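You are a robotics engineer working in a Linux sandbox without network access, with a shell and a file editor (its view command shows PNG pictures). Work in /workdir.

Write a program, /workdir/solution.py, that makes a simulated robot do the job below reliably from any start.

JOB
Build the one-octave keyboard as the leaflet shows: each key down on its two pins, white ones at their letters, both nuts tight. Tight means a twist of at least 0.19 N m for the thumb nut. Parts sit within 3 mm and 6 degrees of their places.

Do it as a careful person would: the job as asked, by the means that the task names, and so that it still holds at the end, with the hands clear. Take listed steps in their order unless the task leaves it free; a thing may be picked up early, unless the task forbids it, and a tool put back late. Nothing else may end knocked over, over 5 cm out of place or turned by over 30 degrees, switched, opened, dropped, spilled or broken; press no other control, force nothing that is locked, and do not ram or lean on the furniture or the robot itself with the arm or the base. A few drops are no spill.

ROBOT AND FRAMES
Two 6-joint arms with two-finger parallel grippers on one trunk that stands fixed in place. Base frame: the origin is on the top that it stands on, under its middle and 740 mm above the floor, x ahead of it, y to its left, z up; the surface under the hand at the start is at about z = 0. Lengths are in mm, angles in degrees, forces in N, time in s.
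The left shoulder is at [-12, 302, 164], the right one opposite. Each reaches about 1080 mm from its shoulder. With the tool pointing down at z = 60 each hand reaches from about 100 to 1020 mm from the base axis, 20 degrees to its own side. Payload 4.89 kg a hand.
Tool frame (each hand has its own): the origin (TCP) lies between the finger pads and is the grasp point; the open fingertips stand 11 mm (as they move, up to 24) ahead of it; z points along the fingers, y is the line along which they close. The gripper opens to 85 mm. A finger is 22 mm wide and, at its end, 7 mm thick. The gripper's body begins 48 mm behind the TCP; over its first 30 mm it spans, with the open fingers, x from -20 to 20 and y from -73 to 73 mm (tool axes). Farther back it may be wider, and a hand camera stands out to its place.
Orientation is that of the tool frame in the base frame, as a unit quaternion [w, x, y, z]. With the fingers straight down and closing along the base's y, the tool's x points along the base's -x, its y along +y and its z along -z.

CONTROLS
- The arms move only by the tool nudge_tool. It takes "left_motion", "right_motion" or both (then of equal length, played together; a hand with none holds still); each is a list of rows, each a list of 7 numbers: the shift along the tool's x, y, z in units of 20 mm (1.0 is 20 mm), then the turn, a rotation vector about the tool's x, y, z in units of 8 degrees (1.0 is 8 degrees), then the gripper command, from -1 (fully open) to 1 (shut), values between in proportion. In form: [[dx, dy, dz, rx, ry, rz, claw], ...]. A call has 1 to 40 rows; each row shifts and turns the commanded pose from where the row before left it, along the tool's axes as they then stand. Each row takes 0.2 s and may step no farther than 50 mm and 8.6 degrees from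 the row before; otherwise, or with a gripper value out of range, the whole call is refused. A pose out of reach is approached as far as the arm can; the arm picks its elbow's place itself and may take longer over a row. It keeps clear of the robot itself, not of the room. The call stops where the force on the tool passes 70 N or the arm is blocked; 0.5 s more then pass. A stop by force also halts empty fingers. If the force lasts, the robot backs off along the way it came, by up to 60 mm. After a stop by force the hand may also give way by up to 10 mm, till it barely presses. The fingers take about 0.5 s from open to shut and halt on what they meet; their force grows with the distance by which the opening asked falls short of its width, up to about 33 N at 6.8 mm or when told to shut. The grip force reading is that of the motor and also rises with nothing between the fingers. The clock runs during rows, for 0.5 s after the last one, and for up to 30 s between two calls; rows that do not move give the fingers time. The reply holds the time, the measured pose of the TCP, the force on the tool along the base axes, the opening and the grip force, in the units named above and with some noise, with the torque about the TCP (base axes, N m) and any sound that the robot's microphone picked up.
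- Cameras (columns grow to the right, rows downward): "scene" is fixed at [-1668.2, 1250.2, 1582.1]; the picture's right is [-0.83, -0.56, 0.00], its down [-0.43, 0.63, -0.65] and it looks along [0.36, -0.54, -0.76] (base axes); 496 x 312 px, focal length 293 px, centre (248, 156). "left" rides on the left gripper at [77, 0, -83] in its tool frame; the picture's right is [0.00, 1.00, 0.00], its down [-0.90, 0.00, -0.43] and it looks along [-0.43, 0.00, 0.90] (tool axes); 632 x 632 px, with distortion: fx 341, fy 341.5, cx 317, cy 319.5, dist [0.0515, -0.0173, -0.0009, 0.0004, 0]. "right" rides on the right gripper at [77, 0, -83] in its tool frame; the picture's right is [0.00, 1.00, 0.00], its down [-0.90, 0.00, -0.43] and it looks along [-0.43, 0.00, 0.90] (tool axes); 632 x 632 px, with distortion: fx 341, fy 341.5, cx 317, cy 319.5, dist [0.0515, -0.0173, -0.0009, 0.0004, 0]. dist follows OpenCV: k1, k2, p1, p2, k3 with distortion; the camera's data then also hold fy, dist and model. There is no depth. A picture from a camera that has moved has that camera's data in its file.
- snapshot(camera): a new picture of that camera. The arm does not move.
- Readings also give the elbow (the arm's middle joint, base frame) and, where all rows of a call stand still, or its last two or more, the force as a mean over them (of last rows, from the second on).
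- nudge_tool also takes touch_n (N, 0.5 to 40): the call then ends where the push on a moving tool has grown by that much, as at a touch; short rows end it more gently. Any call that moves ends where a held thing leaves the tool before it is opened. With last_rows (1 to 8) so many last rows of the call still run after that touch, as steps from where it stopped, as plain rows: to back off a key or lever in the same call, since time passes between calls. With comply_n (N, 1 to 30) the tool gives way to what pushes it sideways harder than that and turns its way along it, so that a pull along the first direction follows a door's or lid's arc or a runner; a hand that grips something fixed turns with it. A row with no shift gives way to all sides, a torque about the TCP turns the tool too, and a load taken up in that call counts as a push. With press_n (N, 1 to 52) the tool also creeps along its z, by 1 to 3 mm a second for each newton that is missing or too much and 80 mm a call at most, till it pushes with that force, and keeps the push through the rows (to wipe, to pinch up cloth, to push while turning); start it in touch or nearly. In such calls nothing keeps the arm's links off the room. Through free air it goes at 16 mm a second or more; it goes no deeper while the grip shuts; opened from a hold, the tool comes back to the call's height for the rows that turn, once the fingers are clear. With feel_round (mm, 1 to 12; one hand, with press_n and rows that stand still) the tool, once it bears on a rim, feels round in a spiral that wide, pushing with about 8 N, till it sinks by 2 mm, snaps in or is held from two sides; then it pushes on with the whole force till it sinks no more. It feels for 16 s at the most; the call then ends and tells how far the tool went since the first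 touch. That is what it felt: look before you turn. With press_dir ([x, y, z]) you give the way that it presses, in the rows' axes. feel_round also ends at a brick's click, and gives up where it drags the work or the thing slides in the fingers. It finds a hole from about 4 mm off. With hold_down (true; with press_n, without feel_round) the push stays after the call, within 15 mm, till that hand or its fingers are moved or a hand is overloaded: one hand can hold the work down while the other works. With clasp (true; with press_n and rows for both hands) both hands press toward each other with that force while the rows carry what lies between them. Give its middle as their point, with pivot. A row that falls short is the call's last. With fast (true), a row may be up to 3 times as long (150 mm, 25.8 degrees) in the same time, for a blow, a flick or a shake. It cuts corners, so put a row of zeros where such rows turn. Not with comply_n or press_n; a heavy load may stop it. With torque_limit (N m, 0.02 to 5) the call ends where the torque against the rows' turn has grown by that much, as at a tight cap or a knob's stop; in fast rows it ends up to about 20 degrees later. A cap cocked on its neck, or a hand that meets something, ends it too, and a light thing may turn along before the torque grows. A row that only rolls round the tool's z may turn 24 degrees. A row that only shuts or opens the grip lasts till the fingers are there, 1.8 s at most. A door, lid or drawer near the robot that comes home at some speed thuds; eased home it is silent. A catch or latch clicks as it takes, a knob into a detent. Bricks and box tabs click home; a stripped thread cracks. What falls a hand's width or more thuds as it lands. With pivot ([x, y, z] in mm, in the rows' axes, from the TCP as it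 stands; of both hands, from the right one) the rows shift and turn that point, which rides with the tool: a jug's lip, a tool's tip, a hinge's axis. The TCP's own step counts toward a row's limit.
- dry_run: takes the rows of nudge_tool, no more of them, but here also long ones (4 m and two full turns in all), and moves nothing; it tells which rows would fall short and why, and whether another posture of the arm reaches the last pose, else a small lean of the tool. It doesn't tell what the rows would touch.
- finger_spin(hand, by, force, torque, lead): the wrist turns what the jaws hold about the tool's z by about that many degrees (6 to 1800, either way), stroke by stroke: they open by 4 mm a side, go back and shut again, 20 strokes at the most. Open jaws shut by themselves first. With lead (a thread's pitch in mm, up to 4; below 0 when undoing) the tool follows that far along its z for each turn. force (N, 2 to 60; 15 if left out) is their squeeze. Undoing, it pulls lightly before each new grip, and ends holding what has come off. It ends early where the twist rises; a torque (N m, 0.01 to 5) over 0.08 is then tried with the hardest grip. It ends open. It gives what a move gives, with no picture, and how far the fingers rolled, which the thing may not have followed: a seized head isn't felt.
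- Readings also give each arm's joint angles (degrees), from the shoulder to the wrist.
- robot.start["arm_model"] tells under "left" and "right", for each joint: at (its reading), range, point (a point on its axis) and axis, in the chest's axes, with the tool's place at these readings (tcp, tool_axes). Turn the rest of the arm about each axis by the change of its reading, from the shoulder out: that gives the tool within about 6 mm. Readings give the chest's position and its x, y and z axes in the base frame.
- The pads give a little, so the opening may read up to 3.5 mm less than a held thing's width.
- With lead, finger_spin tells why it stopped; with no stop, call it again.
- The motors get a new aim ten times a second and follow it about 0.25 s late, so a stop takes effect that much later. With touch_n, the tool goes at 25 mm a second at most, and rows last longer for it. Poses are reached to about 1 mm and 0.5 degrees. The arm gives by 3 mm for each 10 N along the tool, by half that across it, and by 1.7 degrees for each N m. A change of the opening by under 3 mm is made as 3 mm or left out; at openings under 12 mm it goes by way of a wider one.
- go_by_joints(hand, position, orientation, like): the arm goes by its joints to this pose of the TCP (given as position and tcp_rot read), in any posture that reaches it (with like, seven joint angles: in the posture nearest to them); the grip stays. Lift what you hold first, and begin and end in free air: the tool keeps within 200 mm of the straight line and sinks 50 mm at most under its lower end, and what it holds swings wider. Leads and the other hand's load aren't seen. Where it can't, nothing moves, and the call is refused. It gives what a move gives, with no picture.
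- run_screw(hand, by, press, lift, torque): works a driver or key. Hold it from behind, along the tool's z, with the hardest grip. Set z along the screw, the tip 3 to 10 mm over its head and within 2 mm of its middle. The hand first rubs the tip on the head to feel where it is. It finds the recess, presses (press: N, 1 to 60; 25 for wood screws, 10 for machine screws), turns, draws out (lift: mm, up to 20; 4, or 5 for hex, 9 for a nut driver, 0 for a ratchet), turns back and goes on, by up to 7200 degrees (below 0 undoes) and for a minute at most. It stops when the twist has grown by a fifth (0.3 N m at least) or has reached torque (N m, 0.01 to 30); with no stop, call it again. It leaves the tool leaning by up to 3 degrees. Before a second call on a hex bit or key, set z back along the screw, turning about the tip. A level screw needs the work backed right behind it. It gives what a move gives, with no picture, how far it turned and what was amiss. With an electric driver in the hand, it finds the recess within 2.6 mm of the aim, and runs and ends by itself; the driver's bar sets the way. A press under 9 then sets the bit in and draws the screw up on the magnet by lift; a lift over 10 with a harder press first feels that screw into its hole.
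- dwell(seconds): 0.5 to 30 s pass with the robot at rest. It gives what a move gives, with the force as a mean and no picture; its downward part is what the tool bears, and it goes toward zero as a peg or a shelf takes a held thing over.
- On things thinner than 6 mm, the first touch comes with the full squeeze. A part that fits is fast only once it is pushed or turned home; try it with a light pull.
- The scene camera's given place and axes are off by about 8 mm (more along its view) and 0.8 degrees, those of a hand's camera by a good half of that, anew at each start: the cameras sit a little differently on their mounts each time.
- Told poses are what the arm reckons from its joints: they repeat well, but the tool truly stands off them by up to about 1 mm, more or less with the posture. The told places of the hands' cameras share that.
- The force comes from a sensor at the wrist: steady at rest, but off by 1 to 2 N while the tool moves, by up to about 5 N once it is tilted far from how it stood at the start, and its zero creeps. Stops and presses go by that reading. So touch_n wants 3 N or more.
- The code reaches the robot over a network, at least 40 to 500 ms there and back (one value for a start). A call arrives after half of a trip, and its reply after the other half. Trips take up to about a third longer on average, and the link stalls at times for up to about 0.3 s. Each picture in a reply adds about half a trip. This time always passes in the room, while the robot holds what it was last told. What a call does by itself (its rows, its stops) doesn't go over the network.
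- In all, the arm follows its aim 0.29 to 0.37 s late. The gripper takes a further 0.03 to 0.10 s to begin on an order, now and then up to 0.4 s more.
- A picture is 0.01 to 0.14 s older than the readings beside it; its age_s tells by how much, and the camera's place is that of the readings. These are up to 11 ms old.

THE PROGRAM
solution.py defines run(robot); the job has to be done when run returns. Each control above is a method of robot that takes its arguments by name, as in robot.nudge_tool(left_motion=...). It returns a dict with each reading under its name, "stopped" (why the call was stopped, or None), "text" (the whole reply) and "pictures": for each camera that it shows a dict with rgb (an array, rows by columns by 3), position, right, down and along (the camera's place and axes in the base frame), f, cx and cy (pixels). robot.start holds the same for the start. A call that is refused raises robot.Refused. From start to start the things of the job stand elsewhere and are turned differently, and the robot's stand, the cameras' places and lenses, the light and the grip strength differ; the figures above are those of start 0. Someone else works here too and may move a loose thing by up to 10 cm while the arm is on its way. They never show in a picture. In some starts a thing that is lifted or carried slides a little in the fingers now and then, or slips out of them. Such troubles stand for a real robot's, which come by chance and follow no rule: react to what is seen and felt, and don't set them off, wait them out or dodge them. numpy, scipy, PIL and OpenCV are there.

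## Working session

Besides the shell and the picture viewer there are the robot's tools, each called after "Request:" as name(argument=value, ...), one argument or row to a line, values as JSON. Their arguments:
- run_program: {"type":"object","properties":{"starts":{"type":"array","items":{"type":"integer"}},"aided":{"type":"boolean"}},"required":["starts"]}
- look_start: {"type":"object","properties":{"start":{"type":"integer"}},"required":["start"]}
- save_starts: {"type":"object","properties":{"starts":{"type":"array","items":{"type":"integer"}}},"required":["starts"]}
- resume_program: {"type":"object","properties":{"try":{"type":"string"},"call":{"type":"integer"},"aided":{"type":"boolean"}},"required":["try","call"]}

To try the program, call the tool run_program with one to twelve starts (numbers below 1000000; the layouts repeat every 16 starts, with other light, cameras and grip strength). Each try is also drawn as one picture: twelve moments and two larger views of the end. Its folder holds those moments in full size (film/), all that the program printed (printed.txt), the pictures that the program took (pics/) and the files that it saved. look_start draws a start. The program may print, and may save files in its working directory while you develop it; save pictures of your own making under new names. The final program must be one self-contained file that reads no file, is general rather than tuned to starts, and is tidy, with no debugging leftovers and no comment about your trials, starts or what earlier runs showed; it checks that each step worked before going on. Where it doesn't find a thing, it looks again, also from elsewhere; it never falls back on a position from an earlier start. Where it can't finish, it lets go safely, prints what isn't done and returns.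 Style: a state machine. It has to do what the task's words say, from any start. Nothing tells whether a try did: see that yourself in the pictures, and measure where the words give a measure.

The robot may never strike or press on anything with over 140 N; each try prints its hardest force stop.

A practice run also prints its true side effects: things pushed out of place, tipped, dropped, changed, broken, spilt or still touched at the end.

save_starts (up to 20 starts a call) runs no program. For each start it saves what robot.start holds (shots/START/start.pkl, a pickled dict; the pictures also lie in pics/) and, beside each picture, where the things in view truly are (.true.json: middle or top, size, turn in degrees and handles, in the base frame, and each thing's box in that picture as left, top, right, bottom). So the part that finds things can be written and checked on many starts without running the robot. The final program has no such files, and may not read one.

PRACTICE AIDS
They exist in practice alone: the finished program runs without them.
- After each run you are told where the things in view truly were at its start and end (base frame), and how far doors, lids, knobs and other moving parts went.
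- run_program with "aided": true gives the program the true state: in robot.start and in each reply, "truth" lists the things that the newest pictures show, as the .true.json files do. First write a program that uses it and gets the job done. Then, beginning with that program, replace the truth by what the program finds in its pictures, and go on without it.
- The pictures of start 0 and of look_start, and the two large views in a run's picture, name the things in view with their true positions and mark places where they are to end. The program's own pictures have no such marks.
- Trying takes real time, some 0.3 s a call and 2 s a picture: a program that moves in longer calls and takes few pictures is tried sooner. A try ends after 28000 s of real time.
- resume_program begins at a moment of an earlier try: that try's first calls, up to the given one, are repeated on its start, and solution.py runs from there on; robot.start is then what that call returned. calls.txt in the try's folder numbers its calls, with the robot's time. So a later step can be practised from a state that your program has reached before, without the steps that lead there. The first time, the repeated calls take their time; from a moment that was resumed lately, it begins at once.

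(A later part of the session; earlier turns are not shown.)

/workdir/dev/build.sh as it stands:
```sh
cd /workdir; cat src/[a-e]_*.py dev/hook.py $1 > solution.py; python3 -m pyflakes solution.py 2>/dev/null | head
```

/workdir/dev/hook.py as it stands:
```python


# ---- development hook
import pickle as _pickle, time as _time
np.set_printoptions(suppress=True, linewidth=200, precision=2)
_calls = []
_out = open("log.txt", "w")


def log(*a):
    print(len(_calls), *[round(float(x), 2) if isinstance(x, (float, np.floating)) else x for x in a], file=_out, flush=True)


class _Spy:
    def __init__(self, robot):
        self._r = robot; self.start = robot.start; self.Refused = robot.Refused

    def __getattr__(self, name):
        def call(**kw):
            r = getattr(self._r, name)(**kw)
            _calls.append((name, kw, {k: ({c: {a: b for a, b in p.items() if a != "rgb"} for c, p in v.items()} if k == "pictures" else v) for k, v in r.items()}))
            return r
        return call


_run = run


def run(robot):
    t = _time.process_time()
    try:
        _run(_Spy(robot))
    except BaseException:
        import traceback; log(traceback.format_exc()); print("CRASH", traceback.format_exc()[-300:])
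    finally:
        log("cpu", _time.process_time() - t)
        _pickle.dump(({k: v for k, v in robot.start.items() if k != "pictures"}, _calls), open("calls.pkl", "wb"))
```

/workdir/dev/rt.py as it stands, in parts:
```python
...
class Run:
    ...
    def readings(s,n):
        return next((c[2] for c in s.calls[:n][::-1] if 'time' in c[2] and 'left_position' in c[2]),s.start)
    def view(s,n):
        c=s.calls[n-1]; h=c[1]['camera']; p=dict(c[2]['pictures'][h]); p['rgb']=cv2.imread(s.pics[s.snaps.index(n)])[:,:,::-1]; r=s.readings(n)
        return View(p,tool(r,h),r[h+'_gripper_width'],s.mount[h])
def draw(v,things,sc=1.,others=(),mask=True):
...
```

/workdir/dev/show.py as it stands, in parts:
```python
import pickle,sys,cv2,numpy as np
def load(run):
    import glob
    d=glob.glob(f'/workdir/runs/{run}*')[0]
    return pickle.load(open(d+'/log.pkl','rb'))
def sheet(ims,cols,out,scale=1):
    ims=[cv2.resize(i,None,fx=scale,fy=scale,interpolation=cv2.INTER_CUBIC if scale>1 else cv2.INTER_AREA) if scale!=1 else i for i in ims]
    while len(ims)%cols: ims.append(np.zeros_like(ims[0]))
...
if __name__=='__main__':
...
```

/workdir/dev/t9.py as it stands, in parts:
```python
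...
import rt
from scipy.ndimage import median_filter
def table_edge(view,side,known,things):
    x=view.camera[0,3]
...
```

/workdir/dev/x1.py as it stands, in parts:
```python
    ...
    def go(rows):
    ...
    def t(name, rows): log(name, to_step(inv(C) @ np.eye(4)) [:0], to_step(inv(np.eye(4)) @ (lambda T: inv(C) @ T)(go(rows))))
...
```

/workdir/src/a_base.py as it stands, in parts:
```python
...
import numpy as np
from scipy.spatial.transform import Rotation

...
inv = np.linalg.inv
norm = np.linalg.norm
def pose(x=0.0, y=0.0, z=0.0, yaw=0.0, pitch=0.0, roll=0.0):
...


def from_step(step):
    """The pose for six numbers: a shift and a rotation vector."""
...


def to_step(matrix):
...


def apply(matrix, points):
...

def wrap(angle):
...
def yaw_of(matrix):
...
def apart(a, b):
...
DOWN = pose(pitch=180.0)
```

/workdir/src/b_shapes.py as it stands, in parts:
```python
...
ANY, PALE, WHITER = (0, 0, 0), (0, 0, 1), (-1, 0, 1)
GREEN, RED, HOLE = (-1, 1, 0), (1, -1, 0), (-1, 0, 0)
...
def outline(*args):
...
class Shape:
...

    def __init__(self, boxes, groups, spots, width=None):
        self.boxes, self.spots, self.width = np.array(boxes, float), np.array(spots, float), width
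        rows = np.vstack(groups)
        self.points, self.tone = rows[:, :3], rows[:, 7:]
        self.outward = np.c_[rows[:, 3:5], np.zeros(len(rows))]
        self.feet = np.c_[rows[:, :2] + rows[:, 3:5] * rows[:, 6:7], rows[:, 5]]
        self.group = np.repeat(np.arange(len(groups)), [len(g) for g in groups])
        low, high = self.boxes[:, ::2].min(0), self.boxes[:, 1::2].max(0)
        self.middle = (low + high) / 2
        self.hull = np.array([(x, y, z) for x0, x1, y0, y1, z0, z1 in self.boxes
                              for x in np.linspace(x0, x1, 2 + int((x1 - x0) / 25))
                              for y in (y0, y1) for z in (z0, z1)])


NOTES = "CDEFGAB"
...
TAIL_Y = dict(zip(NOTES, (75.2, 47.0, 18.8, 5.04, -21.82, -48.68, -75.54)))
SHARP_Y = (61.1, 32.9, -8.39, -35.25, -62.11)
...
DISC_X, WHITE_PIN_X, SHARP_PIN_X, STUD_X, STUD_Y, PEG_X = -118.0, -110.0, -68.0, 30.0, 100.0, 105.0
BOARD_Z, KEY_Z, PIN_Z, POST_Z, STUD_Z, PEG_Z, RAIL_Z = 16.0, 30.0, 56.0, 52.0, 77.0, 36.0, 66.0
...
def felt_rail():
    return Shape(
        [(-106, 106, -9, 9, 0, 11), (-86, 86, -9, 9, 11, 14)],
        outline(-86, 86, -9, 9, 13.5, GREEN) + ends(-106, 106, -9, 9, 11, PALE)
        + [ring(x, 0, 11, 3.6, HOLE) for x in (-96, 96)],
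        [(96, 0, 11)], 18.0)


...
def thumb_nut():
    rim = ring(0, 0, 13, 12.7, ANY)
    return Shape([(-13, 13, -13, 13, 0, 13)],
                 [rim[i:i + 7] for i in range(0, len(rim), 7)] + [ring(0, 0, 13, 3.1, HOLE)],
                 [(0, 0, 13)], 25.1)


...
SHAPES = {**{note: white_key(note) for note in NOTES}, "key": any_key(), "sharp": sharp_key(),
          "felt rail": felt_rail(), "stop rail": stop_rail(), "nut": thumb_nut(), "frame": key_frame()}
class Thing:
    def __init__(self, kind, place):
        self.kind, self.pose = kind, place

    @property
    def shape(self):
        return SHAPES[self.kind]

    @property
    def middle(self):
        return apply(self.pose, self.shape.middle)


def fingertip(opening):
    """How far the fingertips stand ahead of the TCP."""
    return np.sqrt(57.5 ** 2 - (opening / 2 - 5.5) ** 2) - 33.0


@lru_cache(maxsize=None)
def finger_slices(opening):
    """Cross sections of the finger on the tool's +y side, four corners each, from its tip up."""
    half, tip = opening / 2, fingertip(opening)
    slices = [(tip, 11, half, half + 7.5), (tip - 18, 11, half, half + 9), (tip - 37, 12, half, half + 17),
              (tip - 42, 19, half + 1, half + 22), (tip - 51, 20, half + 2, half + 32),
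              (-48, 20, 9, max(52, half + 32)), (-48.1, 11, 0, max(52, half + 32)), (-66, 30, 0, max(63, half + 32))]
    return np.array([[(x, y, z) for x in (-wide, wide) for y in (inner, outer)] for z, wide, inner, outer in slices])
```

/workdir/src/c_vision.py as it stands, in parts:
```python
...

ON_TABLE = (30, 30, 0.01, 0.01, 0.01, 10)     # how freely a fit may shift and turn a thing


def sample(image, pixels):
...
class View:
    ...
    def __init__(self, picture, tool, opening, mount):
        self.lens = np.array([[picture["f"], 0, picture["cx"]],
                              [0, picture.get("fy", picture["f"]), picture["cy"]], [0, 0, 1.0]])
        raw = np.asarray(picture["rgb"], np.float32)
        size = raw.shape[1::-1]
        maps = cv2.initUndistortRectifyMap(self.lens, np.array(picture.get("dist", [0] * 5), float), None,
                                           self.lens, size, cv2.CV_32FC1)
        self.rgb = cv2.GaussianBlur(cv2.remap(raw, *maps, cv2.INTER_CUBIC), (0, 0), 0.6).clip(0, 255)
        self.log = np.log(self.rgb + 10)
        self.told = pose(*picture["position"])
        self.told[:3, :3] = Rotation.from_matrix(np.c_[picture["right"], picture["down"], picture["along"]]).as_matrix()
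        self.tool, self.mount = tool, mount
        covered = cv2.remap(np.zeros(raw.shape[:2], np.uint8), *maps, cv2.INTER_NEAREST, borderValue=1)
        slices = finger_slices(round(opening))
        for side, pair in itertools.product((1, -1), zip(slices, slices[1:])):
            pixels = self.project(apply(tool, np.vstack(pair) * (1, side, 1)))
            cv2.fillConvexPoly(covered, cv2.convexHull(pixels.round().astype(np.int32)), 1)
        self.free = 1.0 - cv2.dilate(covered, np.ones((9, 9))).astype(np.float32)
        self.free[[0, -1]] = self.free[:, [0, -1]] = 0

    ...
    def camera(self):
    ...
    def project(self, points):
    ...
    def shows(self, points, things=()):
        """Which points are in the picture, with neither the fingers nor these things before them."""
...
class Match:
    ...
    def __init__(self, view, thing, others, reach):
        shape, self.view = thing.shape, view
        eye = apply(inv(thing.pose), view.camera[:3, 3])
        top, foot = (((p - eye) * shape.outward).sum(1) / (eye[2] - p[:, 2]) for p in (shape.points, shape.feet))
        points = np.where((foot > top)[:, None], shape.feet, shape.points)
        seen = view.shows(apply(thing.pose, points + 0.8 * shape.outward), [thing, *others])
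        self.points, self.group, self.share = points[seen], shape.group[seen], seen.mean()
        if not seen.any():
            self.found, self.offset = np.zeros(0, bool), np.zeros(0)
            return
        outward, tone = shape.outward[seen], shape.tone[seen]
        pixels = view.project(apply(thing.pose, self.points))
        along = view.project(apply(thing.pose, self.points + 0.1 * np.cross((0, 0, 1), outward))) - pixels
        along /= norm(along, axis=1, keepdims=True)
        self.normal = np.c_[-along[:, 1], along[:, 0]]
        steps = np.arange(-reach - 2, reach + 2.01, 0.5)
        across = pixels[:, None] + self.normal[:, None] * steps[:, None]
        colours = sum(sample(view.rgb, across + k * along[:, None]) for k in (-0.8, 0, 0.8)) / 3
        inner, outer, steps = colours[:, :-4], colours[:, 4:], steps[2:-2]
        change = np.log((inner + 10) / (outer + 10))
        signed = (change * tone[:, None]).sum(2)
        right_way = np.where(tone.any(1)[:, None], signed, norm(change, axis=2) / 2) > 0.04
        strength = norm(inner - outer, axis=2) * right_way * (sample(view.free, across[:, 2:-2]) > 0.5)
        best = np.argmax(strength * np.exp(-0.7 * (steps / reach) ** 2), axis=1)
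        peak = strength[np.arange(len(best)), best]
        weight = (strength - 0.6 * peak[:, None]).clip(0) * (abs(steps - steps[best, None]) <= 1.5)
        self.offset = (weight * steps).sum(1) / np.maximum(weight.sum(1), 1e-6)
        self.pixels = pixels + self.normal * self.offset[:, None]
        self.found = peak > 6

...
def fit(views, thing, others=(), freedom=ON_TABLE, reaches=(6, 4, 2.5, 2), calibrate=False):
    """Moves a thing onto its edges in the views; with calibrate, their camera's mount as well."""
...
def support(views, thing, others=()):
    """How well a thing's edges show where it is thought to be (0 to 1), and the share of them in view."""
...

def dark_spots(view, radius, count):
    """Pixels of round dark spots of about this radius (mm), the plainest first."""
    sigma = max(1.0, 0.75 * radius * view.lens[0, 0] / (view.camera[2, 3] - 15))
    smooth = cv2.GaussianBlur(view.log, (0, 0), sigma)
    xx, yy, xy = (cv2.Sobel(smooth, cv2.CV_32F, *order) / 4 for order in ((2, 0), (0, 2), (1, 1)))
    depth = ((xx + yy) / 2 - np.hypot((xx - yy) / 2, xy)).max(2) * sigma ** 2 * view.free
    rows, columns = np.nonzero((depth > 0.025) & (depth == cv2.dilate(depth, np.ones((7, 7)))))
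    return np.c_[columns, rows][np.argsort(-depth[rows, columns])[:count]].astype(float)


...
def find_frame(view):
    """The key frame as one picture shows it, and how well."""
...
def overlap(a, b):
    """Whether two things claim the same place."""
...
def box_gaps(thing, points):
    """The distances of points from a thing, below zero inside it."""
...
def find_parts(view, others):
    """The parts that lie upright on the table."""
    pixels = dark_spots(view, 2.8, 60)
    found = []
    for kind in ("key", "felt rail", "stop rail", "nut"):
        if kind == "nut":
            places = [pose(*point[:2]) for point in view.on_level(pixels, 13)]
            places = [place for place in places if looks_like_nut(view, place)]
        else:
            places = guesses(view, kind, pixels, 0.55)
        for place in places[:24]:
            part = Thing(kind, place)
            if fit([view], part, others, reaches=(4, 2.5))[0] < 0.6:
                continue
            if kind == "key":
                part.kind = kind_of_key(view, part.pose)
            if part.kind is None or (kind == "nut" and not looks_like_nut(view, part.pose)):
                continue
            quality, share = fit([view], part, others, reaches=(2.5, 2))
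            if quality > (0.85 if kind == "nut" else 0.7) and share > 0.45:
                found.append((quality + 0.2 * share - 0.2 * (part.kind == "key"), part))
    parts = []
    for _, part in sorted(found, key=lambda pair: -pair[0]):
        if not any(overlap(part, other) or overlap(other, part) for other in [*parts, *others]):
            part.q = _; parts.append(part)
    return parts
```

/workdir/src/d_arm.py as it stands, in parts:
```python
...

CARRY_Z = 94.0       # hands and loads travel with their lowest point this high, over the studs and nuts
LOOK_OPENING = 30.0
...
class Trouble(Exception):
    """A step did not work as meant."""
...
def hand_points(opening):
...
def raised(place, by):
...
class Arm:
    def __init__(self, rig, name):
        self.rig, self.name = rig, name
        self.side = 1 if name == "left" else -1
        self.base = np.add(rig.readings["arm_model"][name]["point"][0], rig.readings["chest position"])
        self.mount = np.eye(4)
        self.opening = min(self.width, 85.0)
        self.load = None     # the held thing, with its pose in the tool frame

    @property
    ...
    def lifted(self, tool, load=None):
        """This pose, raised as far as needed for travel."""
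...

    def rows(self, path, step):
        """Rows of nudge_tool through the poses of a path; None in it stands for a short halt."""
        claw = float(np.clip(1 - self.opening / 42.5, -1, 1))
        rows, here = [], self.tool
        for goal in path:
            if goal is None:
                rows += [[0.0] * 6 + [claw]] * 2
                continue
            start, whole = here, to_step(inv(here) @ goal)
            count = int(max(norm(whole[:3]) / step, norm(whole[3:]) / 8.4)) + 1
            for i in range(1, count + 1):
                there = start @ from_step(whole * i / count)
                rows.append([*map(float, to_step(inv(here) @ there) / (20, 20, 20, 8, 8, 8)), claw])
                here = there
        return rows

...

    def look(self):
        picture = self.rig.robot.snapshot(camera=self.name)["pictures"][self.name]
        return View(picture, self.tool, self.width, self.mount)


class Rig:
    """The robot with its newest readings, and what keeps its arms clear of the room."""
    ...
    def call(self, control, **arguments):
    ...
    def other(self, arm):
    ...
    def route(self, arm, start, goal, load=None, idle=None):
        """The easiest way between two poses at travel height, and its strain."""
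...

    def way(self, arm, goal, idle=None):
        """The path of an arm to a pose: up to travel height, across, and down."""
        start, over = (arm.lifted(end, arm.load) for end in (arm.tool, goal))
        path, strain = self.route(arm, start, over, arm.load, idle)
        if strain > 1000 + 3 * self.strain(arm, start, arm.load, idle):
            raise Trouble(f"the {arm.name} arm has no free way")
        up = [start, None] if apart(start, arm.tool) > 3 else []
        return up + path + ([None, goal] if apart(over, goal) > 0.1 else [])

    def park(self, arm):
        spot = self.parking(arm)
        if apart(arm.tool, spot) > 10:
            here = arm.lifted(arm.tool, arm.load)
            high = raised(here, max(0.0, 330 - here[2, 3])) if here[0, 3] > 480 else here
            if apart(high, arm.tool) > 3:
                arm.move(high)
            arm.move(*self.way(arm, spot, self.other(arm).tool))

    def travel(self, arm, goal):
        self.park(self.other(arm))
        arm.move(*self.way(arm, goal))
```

View /workdir/v/s1.png

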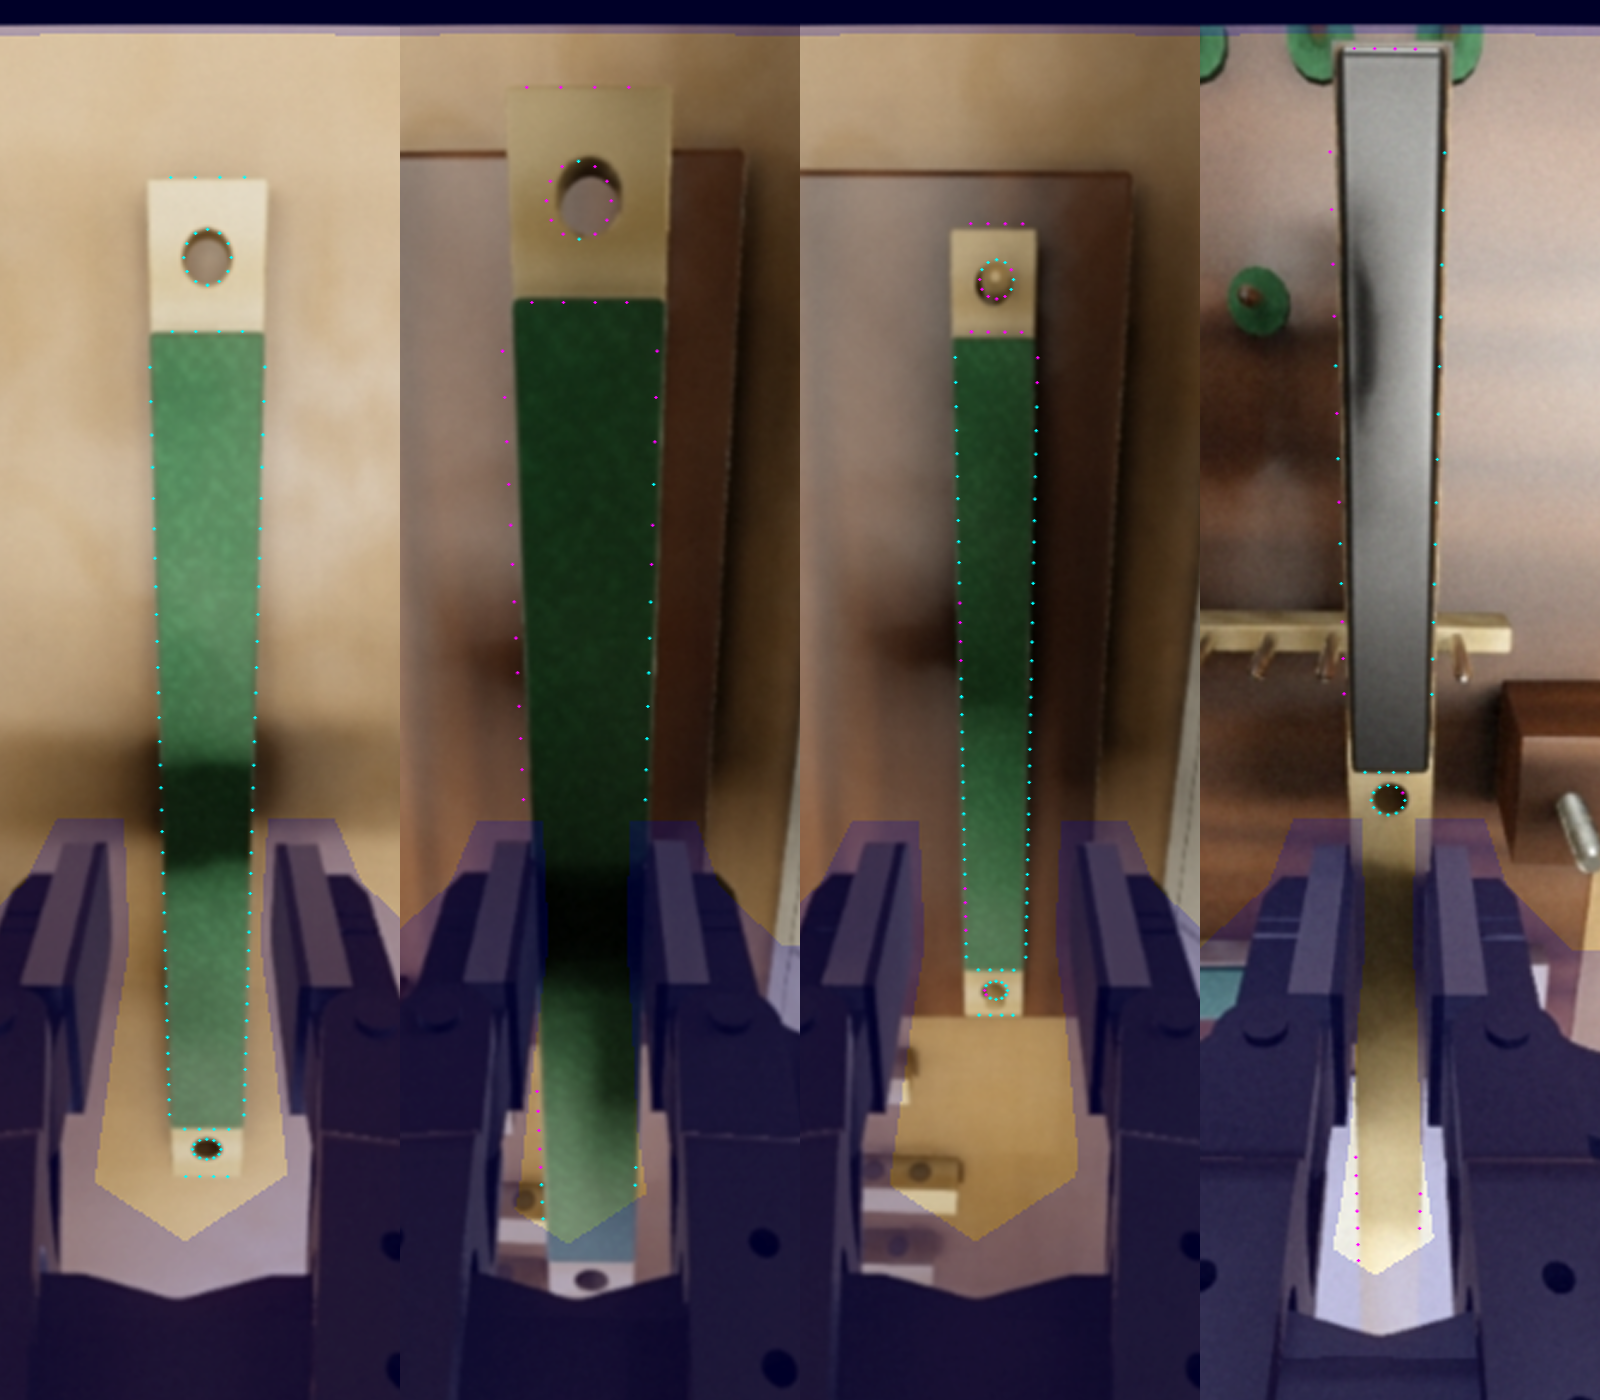

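```bash
cd /workdir && cp -r src src_v1 && python3 - <<'E'
def sub(p,*pairs):
    s=open(p).read()
    for a,b in pairs:
        assert s.count(a)==1,(p,a,s.count(a)); s=s.replace(a,b)
    open(p,'w').write(s)
sub('src/a_base.py',('from scipy.spatial','from scipy.ndimage import median_filter\nfrom scipy.spatial'))
sub('src/b_shapes.py',
 ('(-48, 20, 9, max(52, half + 32)), (-48.1, 11, 0,','(-48, 12, 10, max(52, half + 32)), (-48.1, 11, 0,'),
 ('outline(-86, 86, -9, 9, 13.5, GREEN)','outline(-86, 86, -8.85, 8.85, 13.5, GREEN)'),
 ('''    def __init__(self, kind, place):
        self.kind, self.pose = kind, place
''','''    def __init__(self, kind, place, held=False):
        self.kind, self.pose, self.held = kind, place, held
'''))
sub('src/c_vision.py',
 ('np.ones((9, 9))','np.ones((7, 7))'),
 ('''        outward, tone = shape.outward[seen], shape.tone[seen]
''','''        outward, tone = shape.outward[seen], shape.tone[seen]
        if thing.held:     # what lies behind a held part may be paler than it
            tone = tone * (tone != PALE).any(1, keepdims=True)
'''),
 ('''def dark_spots(''','''def fit_held(view, load):
    """A held part as the picture shows it, even if it has slid in the fingers, and how well it shows."""
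    best, best_quality = None, -1.0
    for down, pitch, along in itertools.product((0, 5, 10), (0, 6, -6, 12, -12), (0, 5, -5)):
        part = Thing(load.kind, view.tool @ pose(along, 0, down + 15, 0, pitch) @ pose(z=-15) @ load.pose, held=True)
        quality = fit([view], part, freedom=IN_HAND, reaches=(12, 6, 4, 2.5))[0]
        if quality > best_quality + 0.02:
            best, best_quality = part, quality
        if best_quality > 0.9:
            break
    return best, best_quality


def table_edge(view, side, known, things):
    """How far the table's wood is seen to go on to one side, from a distance that is known."""
    distances = np.arange(known - 40, known + 500, 2.0)
    points = np.array([[(view.camera[0, 3] + x, side * y, 0) for x in range(-60, 161, 10)] for y in distances])
    seen = view.shows(points.reshape(-1, 3), things).reshape(points.shape[:2])
    count = np.argmin(np.r_[seen.sum(1) >= 6, False])
    if count < 30:
        return known
    warmth = sample(view.log, view.project(points[:count])) @ (1, 0, -1)
    warmth = median_filter([np.median(row[shown]) for row, shown in zip(warmth, seen)], 21, mode="nearest")
    warmth = np.maximum.accumulate(warmth[::-1])[::-1]
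    steps = np.flatnonzero(warmth[:-8] - warmth[8:] > 0.2)
    return max(known, distances[steps[0]] + 14 if len(steps) else distances[count - 1] - 20)


def dark_spots('''),
 ('''ON_TABLE = (30, 30, 0.01, 0.01, 0.01, 10)     # how freely a fit may shift and turn a thing
''','''# How freely a fit may shift and turn a thing.
ON_TABLE = (30, 30, 0.01, 0.01, 0.01, 10)
IN_HAND = (5, 1.5, 4, 0.5, 4, 0.7)
'''),
 ('part.q = _; parts.append(part)','parts.append(part)'))
E
cd dev; cat > t7.py <<'E'
from rt import *
r=Run('011'); ims=[]
for n,k,g in ((36,'felt rail',pose(0,0,27.89)@DOWN),(53,'sharp',pose(22,0,29.5)@DOWN),(69,'sharp',pose(22,0,29.5)@DOWN)):
    v=r.view(n); t0=time.time(); t,q=fit_held(v,Thing(k,inv(g))); print(q,to_step(g@inv(v.tool)@t.pose),time.time()-t0); ims.append(draw(v,[t],2.4))
sheet([i[:1400,560:960] for i in ims],3,'../v/s1.png')
print([table_edge(r.view(n),-1,580,[]) for n in (13,15)],[table_edge(r.view(n),1,580,[]) for n in (13,28)])
E
python3 t7.py
```

```text
0.9840909090909091 [-0.58  0.69 -1.53 -0.06 -0.03 -0.17] 0.022706985473632812
0.8278725882412519 [ 0.    0.15 -0.54 -0.02  0.47  0.02] 0.712306022644043
0.8769879426129426 [-0.87  0.54 -7.4  -0.1   5.6  -0.02] 0.646291971206665
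[np.float64(728.0), np.float64(730.0)] [580, 580]
```

View /workdir/v/s1.png

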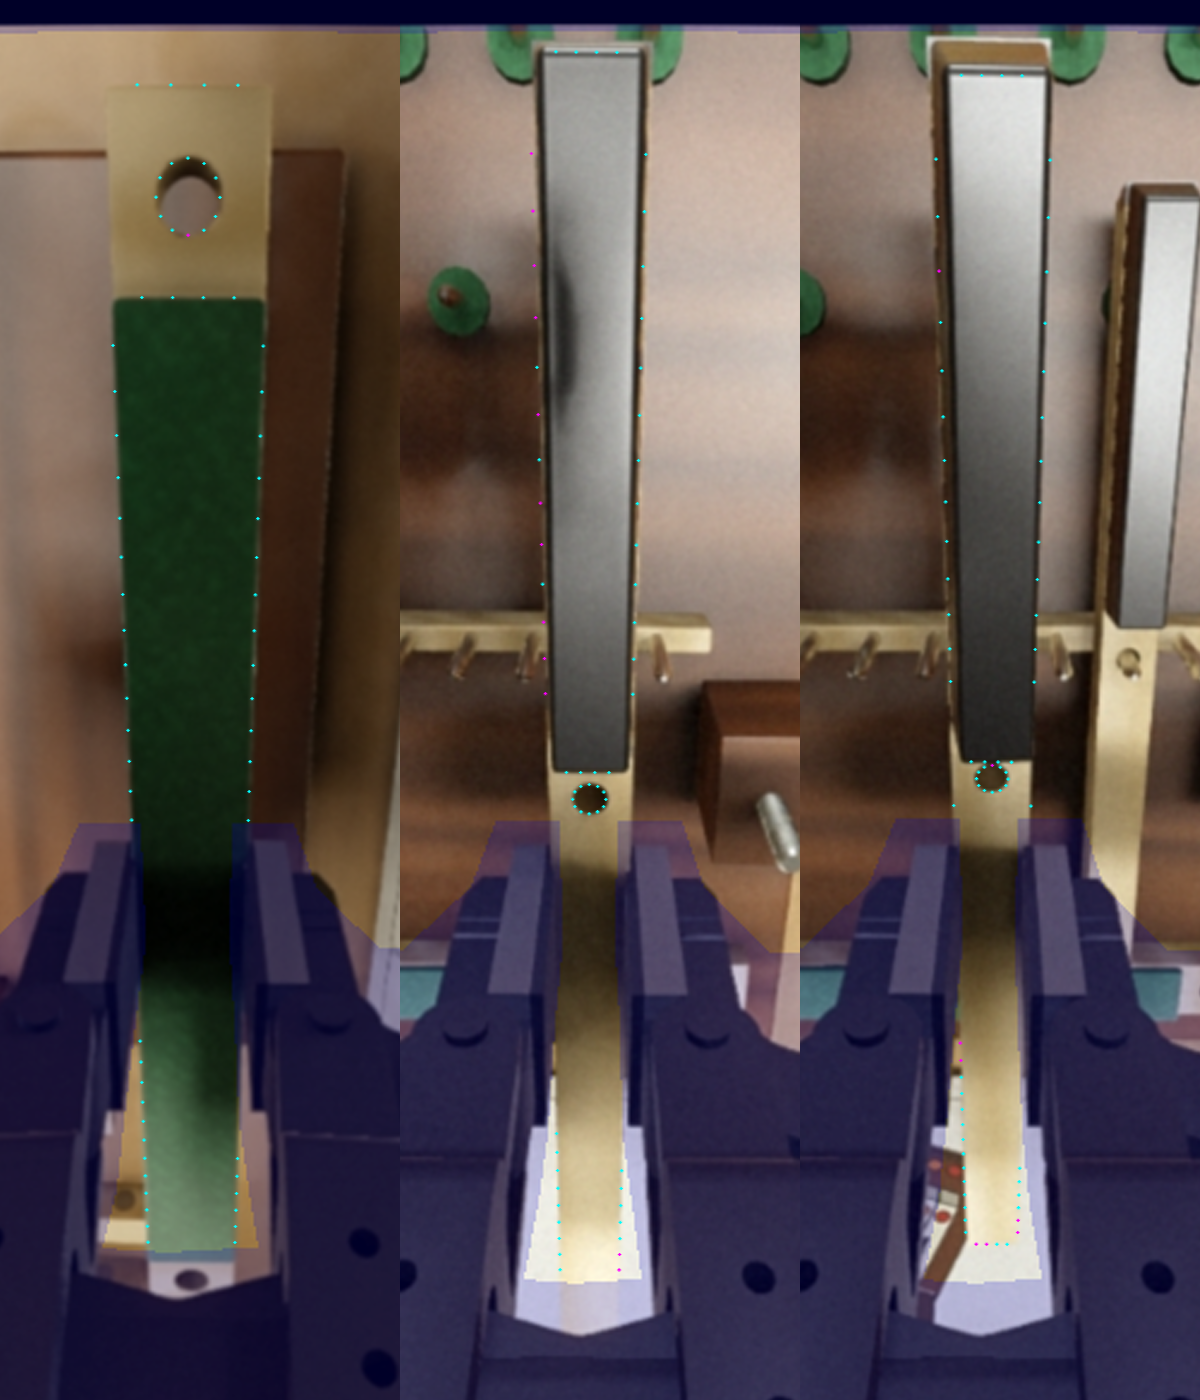

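```bash
cd /workdir && python3 - <<'E'
def sub(p,*pairs):
    s=open(p).read()
    for a,b in pairs:
        assert s.count(a)==1,(p,a,s.count(a)); s=s.replace(a,b)
    open(p,'w').write(s)
s=open('src/d_arm.py').read()
a=s.index('    def rows(self, path, step):'); b=s.index('    def look(self):')
s=s[:a]+'''    @property
    def claw(self):
        return float(np.clip(1 - self.opening / 42.5, -1, 1))

    def row(self, here, there):
        return [*map(float, to_step(inv(here) @ there) / (20, 20, 20, 8, 8, 8)), self.claw]

    def rows(self, path, step):
        """Rows of nudge_tool through the poses of a path; None in it stands for a short halt."""
        rows, here = [], self.aim
        for goal in path:
            if goal is None:
                rows += [self.row(here, here)] * 2
                continue
            whole = to_step(inv(here) @ goal)
            count = int(max(norm(whole[:3]) / step, norm(whole[3:]) / 8.4)) + 1
            poses = [here @ from_step(whole * i / count) for i in range(count + 1)]
            rows += [self.row(*pair) for pair in zip(poses, poses[1:])]
            here = goal
        return rows

    def move(self, *path, step=48.0, **options):
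        """Follows a path. Returns False if a touch that was asked for ended it."""
        rows = self.rows(path, step)
        for first in range(0, len(rows), 40):
            stopped = self.rig.call("nudge_tool", **{self.name + "_motion": rows[first:first + 40]}, **options)["stopped"]
            if stopped:
                log("stopped:", stopped)
                self.aim = self.tool
                if "touch_n" in options and self.holds() == bool(self.load):
                    return False
                raise Trouble(f"the {self.name} arm was stopped: {stopped}")
        goal = [goal for goal in path if goal is not None][-1]
        miss = to_step(inv(goal) @ self.tool)
        short = norm(miss[:3]) > 6 or norm(miss[3:]) > 3
        self.aim = goal @ from_step(miss * (1 if short else 0.5))
        if short:
            raise Trouble(f"the {self.name} arm fell short")
        return True

    def settle(self, goal):
        """Comes down onto a pose as closely as the joints allow."""
        for _ in range(3):
            self.move(raised(goal, 5), goal)
            miss = to_step(inv(goal) @ self.tool)
            log("  miss", miss)
            if norm(miss[:2]) < 0.55 and norm(miss[3:]) < 0.3:
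                return

    def set_opening(self, opening):
        self.opening = opening
        self.rig.call("nudge_tool", **{self.name + "_motion": [self.row(self.aim, self.aim)]})

    def holds(self):
        return self.load is not None and -4 < self.width - self.load.shape.width < 2

    def let_go(self):
        load, self.load = self.load, None
        self.set_opening(load.shape.opening)

    def can_follow(self, path):
        """Asks the robot whether it reaches all of a path."""
        poses = [goal for goal in path if goal is not None]
        poses = [self.aim] + poses[::-1][::1 + len(poses) // 40][::-1]
        try:
            reply = self.rig.robot.dry_run(**{self.name + "_motion": [self.row(*pair) for pair in zip(poses, poses[1:])]})
        except self.rig.robot.Refused as refusal:
            log("dry refused", refusal)
            return False
        log("dry", len(poses), reply["text"][:300])
        return "short" not in reply["text"]

'''+s[b:]
open('src/d_arm.py','w').write(s)
sub('src/d_arm.py',
 ('CARRY_Z = 94.0 ','CARRY_Z = 105.0'),
 ('''        self.opening = min(self.width, 85.0)
''','''        self.opening = min(self.width, 85.0)
        self.aim = self.tool     # the commanded pose, as far as it is known
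'''),
 ('''    def way(self, arm, goal, idle=None):
        """The path of an arm to a pose: up to travel height, across, and down."""
        start, over = (arm.lifted(end, arm.load) for end in (arm.tool, goal))
        path, strain = self.route(arm, start, over, arm.load, idle)
        if strain > 1000 + 3 * self.strain(arm, start, arm.load, idle):
            raise Trouble(f"the {arm.name} arm has no free way")
        up = [start, None] if apart(start, arm.tool) > 3 else []
''','''    def way(self, arm, here, goal, load=None, idle=None):
        """The path of an arm between two poses: up to travel height, across, and down."""
        start, over = (arm.lifted(end, load) for end in (here, goal))
        path, strain = self.route(arm, start, over, load, idle)
        if strain > 1000 + 3 * self.strain(arm, start, load, idle):
            raise Trouble(f"the {arm.name} arm has no free way")
        up = [start, None] if apart(start, here) > 3 else []
'''),
 ('self.way(arm, spot, self.other(arm).tool)','self.way(arm, arm.aim, spot, arm.load, self.other(arm).tool)'),
 ('self.way(arm, goal))','self.way(arm, arm.aim, goal, arm.load))'))
sub('src/b_shapes.py',
 ('''        self.boxes, self.spots, self.width = np.array(boxes, float), np.array(spots, float), width
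''','''        self.boxes, self.spots = np.array(boxes, float), np.array(spots, float)
        self.width, self.opening = width, round(width + play)     # between the fingers, shut on it and open around it
'''),
 ('spots, width=None):','spots, width=0.0, play=9):'),
 ('[(0, 0, 13)], 25.1)','[(0, 0, 13)], 25.1, 13)'))
E
cat > src/e_job.py <<'E'

# ---------------------------------------------------------------- the job

SEATED = (1.5, 1.5, 8, 1, 4, 1)


class Seat:
    """A place on the frame and the kind of part that goes there. Its guides' tips are at height entry."""

    def __init__(self, name, kind, place, entry):
        self.name, self.kind, self.pose, self.entry = name, kind, place, entry
        self.filled = self.done = False
        self.tries = 0


def leaflet_order():
    return ([Seat("the felt rail", "felt rail", pose(PEG_X, 0, BOARD_Z, 90), PEG_Z)]
            + [Seat(f"the key {note} sharp", "sharp", pose(0, y, KEY_Z), PIN_Z) for note, y in zip("CDFGA", SHARP_Y)]
            + [Seat(f"the key {note}", note, pose(0, TAIL_Y[note], KEY_Z), PIN_Z) for note in NOTES]
            + [Seat("the stop rail", "stop rail", pose(STUD_X, 0, POST_Z, 90), STUD_Z)]
            + [Seat(f"the {name} nut", "nut", pose(STUD_X, side * STUD_Y, RAIL_Z), STUD_Z)
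               for name, side in (("left", 1), ("right", -1))])


def grips(kind):
    """Ways to hold a part, as tool poses in its frame, each with a cost."""
    if kind == "nut":
        tips, spots, turns = 3.0, {0: 0}, {turn: 0 for turn in range(-150, 181, 30)}
    elif kind.endswith("rail"):
        tips, spots, turns = 3.0, {0: 0, 35: 15, -35: 15, 70: 40, -70: 40}, {0: 0, 180: 0}
    else:
        tips, spots, turns = 3.0 if kind == "sharp" else 7.0, {40: 0, 22: 8, 64: 8, 78: 16, 95: 30}, {0: 0, 180: 30}
    reach = fingertip(SHAPES[kind].width)
    for (x, x_cost), (turn, turn_cost), tilt in itertools.product(spots.items(), turns.items(), (0, 12, -12, 24, -24)):
        corner = 11 * abs(np.sin(np.radians(tilt))) * (tips < 6)
        yield x_cost + turn_cost + 3 * abs(tilt), pose(x, 0, tips + corner, turn, tilt) @ pose(z=reach) @ DOWN


def finger_gap(tool, opening, things):
    points = apply(tool, hand_points(opening))
    return min([box_gaps(thing, points).min() for thing in things if norm(thing.middle - tool[:3, 3]) < 330] + [50])


class Job:
    def __init__(self, robot):
        self.rig = Rig(robot)
        self.frame = None
        self.loose = []
        self.seats = leaflet_order()
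        self.seat = self.arm = self.part = self.grip = self.goal = None

    # -- what is known of the room

    def built(self):
        return [self.frame] + [Thing(seat.kind, self.frame.pose @ seat.pose) for seat in self.seats if seat.filled]

    def look_down_at(self, x, y, z, arms=None):
        """A picture from as near to this place as a hand can come with ease."""
        options = [(self.rig.strain(arm, tool) + 0.5 * np.hypot(dx, dy) + 0.05 * norm(tool[:3, 3] - arm.base), i, tool)
                   for i, arm in enumerate(self.rig.arms) if arms is None or arm in arms
                   for dx, dy in itertools.product(range(-100, 101, 50), range(-200, 201, 50))
                   for tool in [pose(x + dx, y + dy, z) @ DOWN]]
        _, i, tool = min(options, key=lambda option: option[0])
        arm = self.rig.arms[i]
        arm.opening = LOOK_OPENING
        self.rig.travel(arm, tool)
        return arm.look()

    def note_parts(self, view):
        """Brings the list of loose parts up to date with a picture."""
        built = self.built()
        seen = find_parts(view, built)
        for old in self.loose:
            same = [new for new in seen if overlap(new, old) or overlap(old, new)]
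            quality, share = support([view], old, built)
            if not same and (share < 0.6 or quality > 0.45):
                seen.append(old)
            elif same and same[0].kind == "key" and apart(same[0].pose, old.pose) < 15 and old.kind in (*NOTES, "sharp"):
                same[0].kind = old.kind
        self.loose = seen

    def scan(self, x, y, z=320):
        view = self.look_down_at(x, y, z)
        self.note_parts(view)
        for side, known in self.rig.edge.items():
            self.rig.edge[side] = table_edge(view, side, known, [self.frame])
        log("scan", x, y, [*map(int, self.rig.edge.values())], " ".join("%s(%d,%d)" % (p.kind, *p.middle[:2]) for p in self.loose))

    def calibrate(self, arm):
        """Finds the true mount of an arm's camera from four views of the frame."""
        centre = apply(self.frame.pose, (-15, 0, 0))
        out = centre[:2] - arm.base[:2]
        x, y = arm.base[:2] + out * min(1.0, 800 / norm(out))
        views = []
        for dx, dy, z, yaw in ((-20, 0, 160, 0), (-10, -20, 160, 70), (75, 0, 130, 0), (-10, 20, 160, -70)):
            tools = [pose(x + dx, y + dy, z, yaw * share) @ DOWN for share in (1, 0.7, 0.4)]
            arm.opening = 60
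            self.rig.travel(arm, min(tools, key=lambda tool: self.rig.strain(arm, tool)))
            views.append(arm.look())
        frame = Thing("frame", self.frame.pose)
        quality, _ = fit(views, frame, reaches=(22, 15, 10, 6, 4, 2.5, 2), calibrate=True)
        log("calibrated", arm.name, quality, to_step(arm.mount), frame.pose[:3, 3], yaw_of(frame.pose))
        if quality < 0.75:
            arm.mount[:] = np.eye(4)
            raise Trouble("the frame is not where it was seen")
        self.frame = frame

    # -- planning

    def seat_poses(self, seat, part, grip):
        """The poses in which a part held like this may go onto its seat."""
        place = self.frame.pose @ seat.pose
        if part.kind == "nut":
            return [place @ pose(yaw=-yaw_of(grip) + turn) for turn in (0, 60, -60)]
        return [place, place @ pose(yaw=180)] if part.kind.endswith("rail") else [place]

    @staticmethod
    def let_go_pose(kind, place, grip):
        """Where a part is when it is let go. A white key leans nose down, with the fingers over its neighbours."""
        if kind not in NOTES:
            return place
        place = place @ pose(pitch=-2.5)
        lowest = apply(place @ grip, hand_points(12))[:, 2].min()
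        return raised(place, max(0.0, KEY_Z + 17.5 - lowest))

    def plans(self, seat):
        """Ways to fill a seat, the best first: cost, arm, part, grip and the part's goal."""
        options = []
        for part in (part for part in self.loose if part.kind == seat.kind):
            others = [thing for thing in self.built() + self.loose if thing is not part]
            opening = part.shape.opening
            for cost, grip in grips(part.kind):
                tool = part.pose @ grip
                gap = finger_gap(tool, opening, others)
                if gap < 0.5:
                    continue
                for arm in self.rig.arms:
                    picking = cost + 8 * max(0, 5 - gap) + self.rig.strain(arm, tool) + 0.1 * norm(part.middle - arm.base)
                    for place in self.seat_poses(seat, part, grip) if picking < 1000 else ():
                        end = self.let_go_pose(part.kind, place, grip) @ grip
                        total = (picking + self.rig.strain(arm, end) + 0.1 * norm(end[:3, 3] - arm.base)
                                 + 0.05 * abs(wrap(yaw_of(end) - yaw_of(tool))) + 0.05 * abs(yaw_of(end)))
                        if total < 1000 and finger_gap(end, opening, [self.frame]) > 2:
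                            options.append((total, arm, part, grip, place))
        return sorted(options, key=lambda option: option[0])

    def feasible(self, arm, part, grip, place):
        tool, load = part.pose @ grip, Thing(part.kind, inv(grip))
        try:
            path = self.rig.way(arm, arm.aim, tool)
            path += self.rig.way(arm, tool, self.let_go_pose(part.kind, place, grip) @ grip, load)
        except Trouble:
            return False
        return arm.can_follow(path)

    # -- states; each returns the next one

    def survey(self):
        right, left = self.rig.arms
        best = 0.0
        for x, y in ((330, -280), (330, -100), (330, -460), (330, 100), (230, -200), (450, -200)):
            frame, quality = find_frame(self.look_down_at(x, y, 320, None if y > 0 else [right]))
            log("frame", quality, frame and frame.pose[:3, 3])
            if quality > best:
                self.frame, best = frame, quality
            if best > 0.75:
                break
        if best < 0.55:
            raise Trouble("the frame was not found")
        self.calibrate(right)
        y = self.frame.pose[1, 3]
        for dy in (-180, -360):
            self.scan(310, y + dy)
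        self.calibrate(left)
        for x, y in ((310, y + 200), (310, y + 380)):
            self.scan(x, y)
        return self.choose

    def choose(self):
        self.seat = next((seat for seat in self.seats if not seat.done), None)
        if self.seat is None:
            return self.finish
        log("=====", self.seat.name, self.rig.readings["time"]); save_state(self)
        self.seat.tries += 1
        if self.seat.tries > 5:
            return None
        if self.seat.filled:
            return self.tighten
        return self.plan if any(part.kind == self.seat.kind for part in self.loose) else self.search

    def search(self):
        y = self.frame.pose[1, 3]
        unknown = [apply(part.pose, (-70, 0, 0))[:2] for part in self.loose if part.kind == "key"]
        spots = [(x, y + dy) for x in (330, 200) for dy in (0, -200, 200, -400, 400)]
        near = [(200, -150), (200, 100)]
        for x, y in near + spots if self.seat.kind not in (*NOTES, "sharp") else unknown + spots:
            self.scan(x, y)
            if any(part.kind == self.seat.kind for part in self.loose):
                return self.plan
        self.seat.tries += 3
        raise Trouble("it was not found")

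    def plan(self):
        for cost, arm, part, grip, place in self.plans(self.seat)[:20]:
            log("plan", round(cost), arm.name, part.middle, to_step(grip @ DOWN))
            self.rig.park(self.rig.other(arm))
            arm.opening = part.shape.opening
            if self.feasible(arm, part, grip, place):
                self.arm, self.part, self.grip = arm, part, grip
                self.goal = inv(self.frame.pose) @ place
                return self.pick
        raise Trouble("no hand can take it")

    def pick(self):
        arm, part, grip = self.arm, self.part, self.grip
        tool = part.pose @ grip
        self.rig.travel(arm, raised(tool, 40 - arm.points(tool)[:, 2].min()))
        view = arm.look()
        before = part.pose
        quality, share = fit([view], part, self.built(), reaches=(14, 8, 4, 2.5))
        log("pre-grasp", quality, share, to_step(inv(before) @ part.pose))
        self.loose.remove(part)
        if quality < 0.65 or apart(part.pose, before) > 10:
            self.scan(*apply(before, part.shape.middle)[:2])
            raise Trouble("it is not where it was seen")
        tool = part.pose @ grip
        if not arm.move(raised(tool, 24), tool, step=6, touch_n=6):
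            raise Trouble("the fingers met something")
        arm.set_opening(0)
        arm.load = Thing(part.kind, inv(grip))
        log("width", arm.width, "miss", to_step(inv(tool) @ arm.tool))
        if not arm.holds():
            arm.let_go()
            raise Trouble("the fingers did not close on it")
        arm.move(arm.lifted(arm.aim, arm.load))
        return self.carry

    def carry(self):
        arm, seat = self.arm, self.seat
        end = self.let_go_pose(seat.kind, self.frame.pose @ self.goal, self.grip)
        self.rig.travel(arm, arm.lifted(end @ self.grip, arm.load))
        view = arm.look()
        held, quality = fit_held(view, arm.load)
        slide = to_step(self.grip @ inv(view.tool) @ held.pose)
        log("in hand", quality, slide, arm.width)
        arm.load.pose = inv(view.tool) @ held.pose
        if quality < 0.6 or abs(slide[2]) > 3.5 or norm(slide[3:]) > 2:
            raise Trouble("it has slid in the fingers")
        before = self.frame.pose
        quality, share = fit([view], self.frame, [held, *self.built()[1:], *self.loose], (1, 1, 0.01, 0.01, 0.01, 0.3), (5, 3, 2))
        log("frame", quality, share, to_step(inv(before) @ self.frame.pose))
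        return self.insert

    def insert(self):
        arm, seat = self.arm, self.seat
        grip = inv(arm.load.pose)
        end = self.let_go_pose(seat.kind, self.frame.pose @ self.goal, grip)
        arm.settle(raised(end, max(seat.entry + 5 - end[2, 3], 27 * (seat.kind in NOTES))) @ grip)
        arm.move(raised(end, -3 * (seat.kind == "nut")) @ grip, step=4, touch_n=8)
        view = arm.look()
        held, quality = fit_held(view, arm.load)
        off = to_step(inv(end) @ held.pose)
        log("down", to_step(inv(end) @ arm.tool @ arm.load.pose), "seen", quality, off, self.rig.readings[arm.name + "_force"], self.rig.readings[arm.name + "_ft_torque"])
        arm.load.pose = inv(view.tool) @ held.pose
        if seat.kind == "nut":
            seat.filled = True
            return self.tighten
        if off[2] > 5 or abs(off[4]) > 3:
            arm.move(raised(arm.aim, 35), step=8)
            raise Trouble("it did not go onto its guides")
        seat.filled = True
        arm.let_go()
        return self.check

    def set_down(self):
        """Puts the held part back where it was taken from."""
        arm = self.arm
        tool = self.part.pose @ inv(arm.load.pose)
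        self.rig.travel(arm, raised(tool, 30))
        arm.move(raised(tool, 12), tool, step=4, touch_n=5)
        arm.let_go()
        arm.move(arm.lifted(arm.aim))
        self.loose.append(self.part)
        return self.choose

    def check(self):
        arm, seat = self.arm, self.seat
        arm.move(arm.lifted(raised(arm.aim, 110)))
        view = arm.look()
        part = Thing(seat.kind, self.frame.pose @ seat.pose)
        others = [thing for thing in self.built() if apart(thing.pose, part.pose) > 1e-6]
        quality, share = fit([view], part, others, SEATED, (6, 4, 2.5))
        log("check", quality, share, to_step(inv(self.frame.pose @ seat.pose) @ part.pose))
        seat.done = True
        return self.choose

    def tighten(self):
        arm, seat = self.arm, self.seat
        arm.load = None
        for _ in range(5):
            reply = self.rig.call("finger_spin", hand=arm.name, by=1800, force=15, torque=0.3, lead=1.0)
            log({k: v for k, v in reply.items() if not k.startswith(("left", "right", "chest", "text"))}, arm.tool[:3, 3], arm.width)
            if reply["stopped"]:
                break
        arm.opening, arm.aim = arm.width, arm.tool
        arm.move(arm.lifted(raised(arm.tool, 40)))
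        arm.look()
        seat.done = True
        return self.choose

    def recover(self):
        arm = self.arm
        if arm and arm.holds():
            return self.set_down
        if arm and arm.load:
            log("DROPPED at", arm.tool[:3, 3], arm.width)
            arm.look()
            arm.let_go()
            self.scan(*arm.tool[:2, 3])
        return self.choose

    def finish(self):
        self.look_down_at(*self.frame.middle[:2], 200)
        for arm in self.rig.arms:
            self.rig.park(arm)

    def run(self):
        state = self.survey
        state = resumed(self) or state
        for _ in range(300):
            try:
                state = state()
            except Trouble as trouble:
                log("TROUBLE", trouble)
                state = self.recover if self.seat else None
            if state is None:
                break
        for seat in self.seats:
            if not seat.done:
                print("Not done:", seat.name)
                break


def run(robot):
    Job(robot).run()
E
python3 - <<'E'
p='/workdir/dev/hook.py'; s=open(p).read()
s=s.replace('''class _Spy:''','''_states = {}
_RESUME = None


def save_state(job):
    _states[len(_calls)] = dict(frame=job.frame.pose.tolist(), loose=[(p.kind, p.pose.tolist()) for p in job.loose], edge={k: float(v) for k, v in job.rig.edge.items()},
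                                mounts=[a.mount.tolist() for a in job.rig.arms], seats=[(s.filled, s.done) for s in job.seats], model=job.rig.model)
    _pickle.dump(_states, open("states.pkl", "wb"))


def resumed(job):
    s = _RESUME
    if s:
        job.frame = Thing("frame", np.array(s["frame"])); job.loose = [Thing(k, np.array(p)) for k, p in s["loose"]]; job.rig.edge = s["edge"]
        for a, m in zip(job.rig.arms, s["mounts"]): a.mount[:] = m
        for seat, (f, d) in zip(job.seats, s["seats"]): seat.filled, seat.done = f, d
        return job.choose


class _Spy:''').replace('''self.Refused = robot.Refused
''','''self.Refused = robot.Refused
        if _RESUME: self.start = {"arm_model": _RESUME["model"], **robot.start}
''').replace(', model=job.rig.model)',', model=job.rig.robot.start["arm_model"])')
open(p,'w').write(s)
E
sh dev/build.sh
```

```text
(no output)
```

Request:
run_program(
  starts=[3],
  aided=true,
)

```text
start 3: the program ran to its end; ended at 212 s after 121 calls; force stops 0; side effects: none; picture: runs/014_start3/film.png
truly, at the start (base frame, mm): key frame middle [350.0, -190.0, 39.0], turned -88.0 degrees; note c key middle [330.0, -399.0, 9.0], turned -91.0 degrees; sharp key middle [304.0, -20.0, 15.0], turned -83.0 degrees; note d key middle [300.0, -595.0, 9.0], turned -90.0 degrees; sharp key middle [360.0, 27.0, 15.0], turned -87.0 degrees; note e key middle [322.0, -485.0, 9.0], turned -88.0 degrees; note f key middle [313.0, -344.0, 9.0], turned -90.0 degrees; sharp key middle [348.0, 57.0, 15.0], turned -90.0 degrees; note g key middle [345.0, -671.0, 9.0], turned -80.0 degrees; sharp key middle [366.0, 101.0, 15.0], turned -91.0 degrees; note a key middle [321.0, -438.0, 9.0], turned -90.0 degrees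; sharp key middle [350.0, 137.0, 15.0], turned -89.0 degrees; note b key middle [267.0, -542.0, 9.0], turned -89.0 degrees; felt rail middle [251.0, 190.0, 7.0], turned -177.0 degrees; stop rail middle [398.0, 266.0, 7.0], turned -177.0 degrees; keyboard leaflet middle [622.0, -197.0, 133.0], turned -89.0 degrees
truly, at the end (base frame, mm): key frame middle [350.0, -190.0, 39.0], turned -88.0 degrees; note c key middle [330.0, -399.0, 9.0], turned -91.0 degrees; sharp key middle [292.0, -22.0, 15.0], turned -83.0 degrees; note d key middle [300.0, -595.0, 9.0], turned -90.0 degrees; sharp key middle [360.0, 27.0, 15.0], turned -87.0 degrees; note e key middle [322.0, -485.0, 9.0], turned -88.0 degrees; note f key middle [313.0, -344.0, 9.0], turned -90.0 degrees; sharp key middle [348.0, 57.0, 15.0], turned -90.0 degrees; note g key middle [345.0, -671.0, 9.0], turned -80.0 degrees; sharp key middle [366.0, 101.0, 15.0], turned -91.0 degrees; note a key middle [321.0, -438.0, 9.0], turned -90.0 degrees; sharp key middle [350.0, 137.0, 15.0], turned -89.0 degrees; note b key middle [267.0, -542.0, 9.0], turned -89.0 degrees; felt rail middle [470.0, -187.0, 23.0], turned -89.0 degrees; stop rail middle [398.0, 266.0, 7.0], turned -177.0 degrees; thumb nut middle [144.0, 84.0, 7.0], turned -113.0 degrees
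Not done: the key C sharp
```

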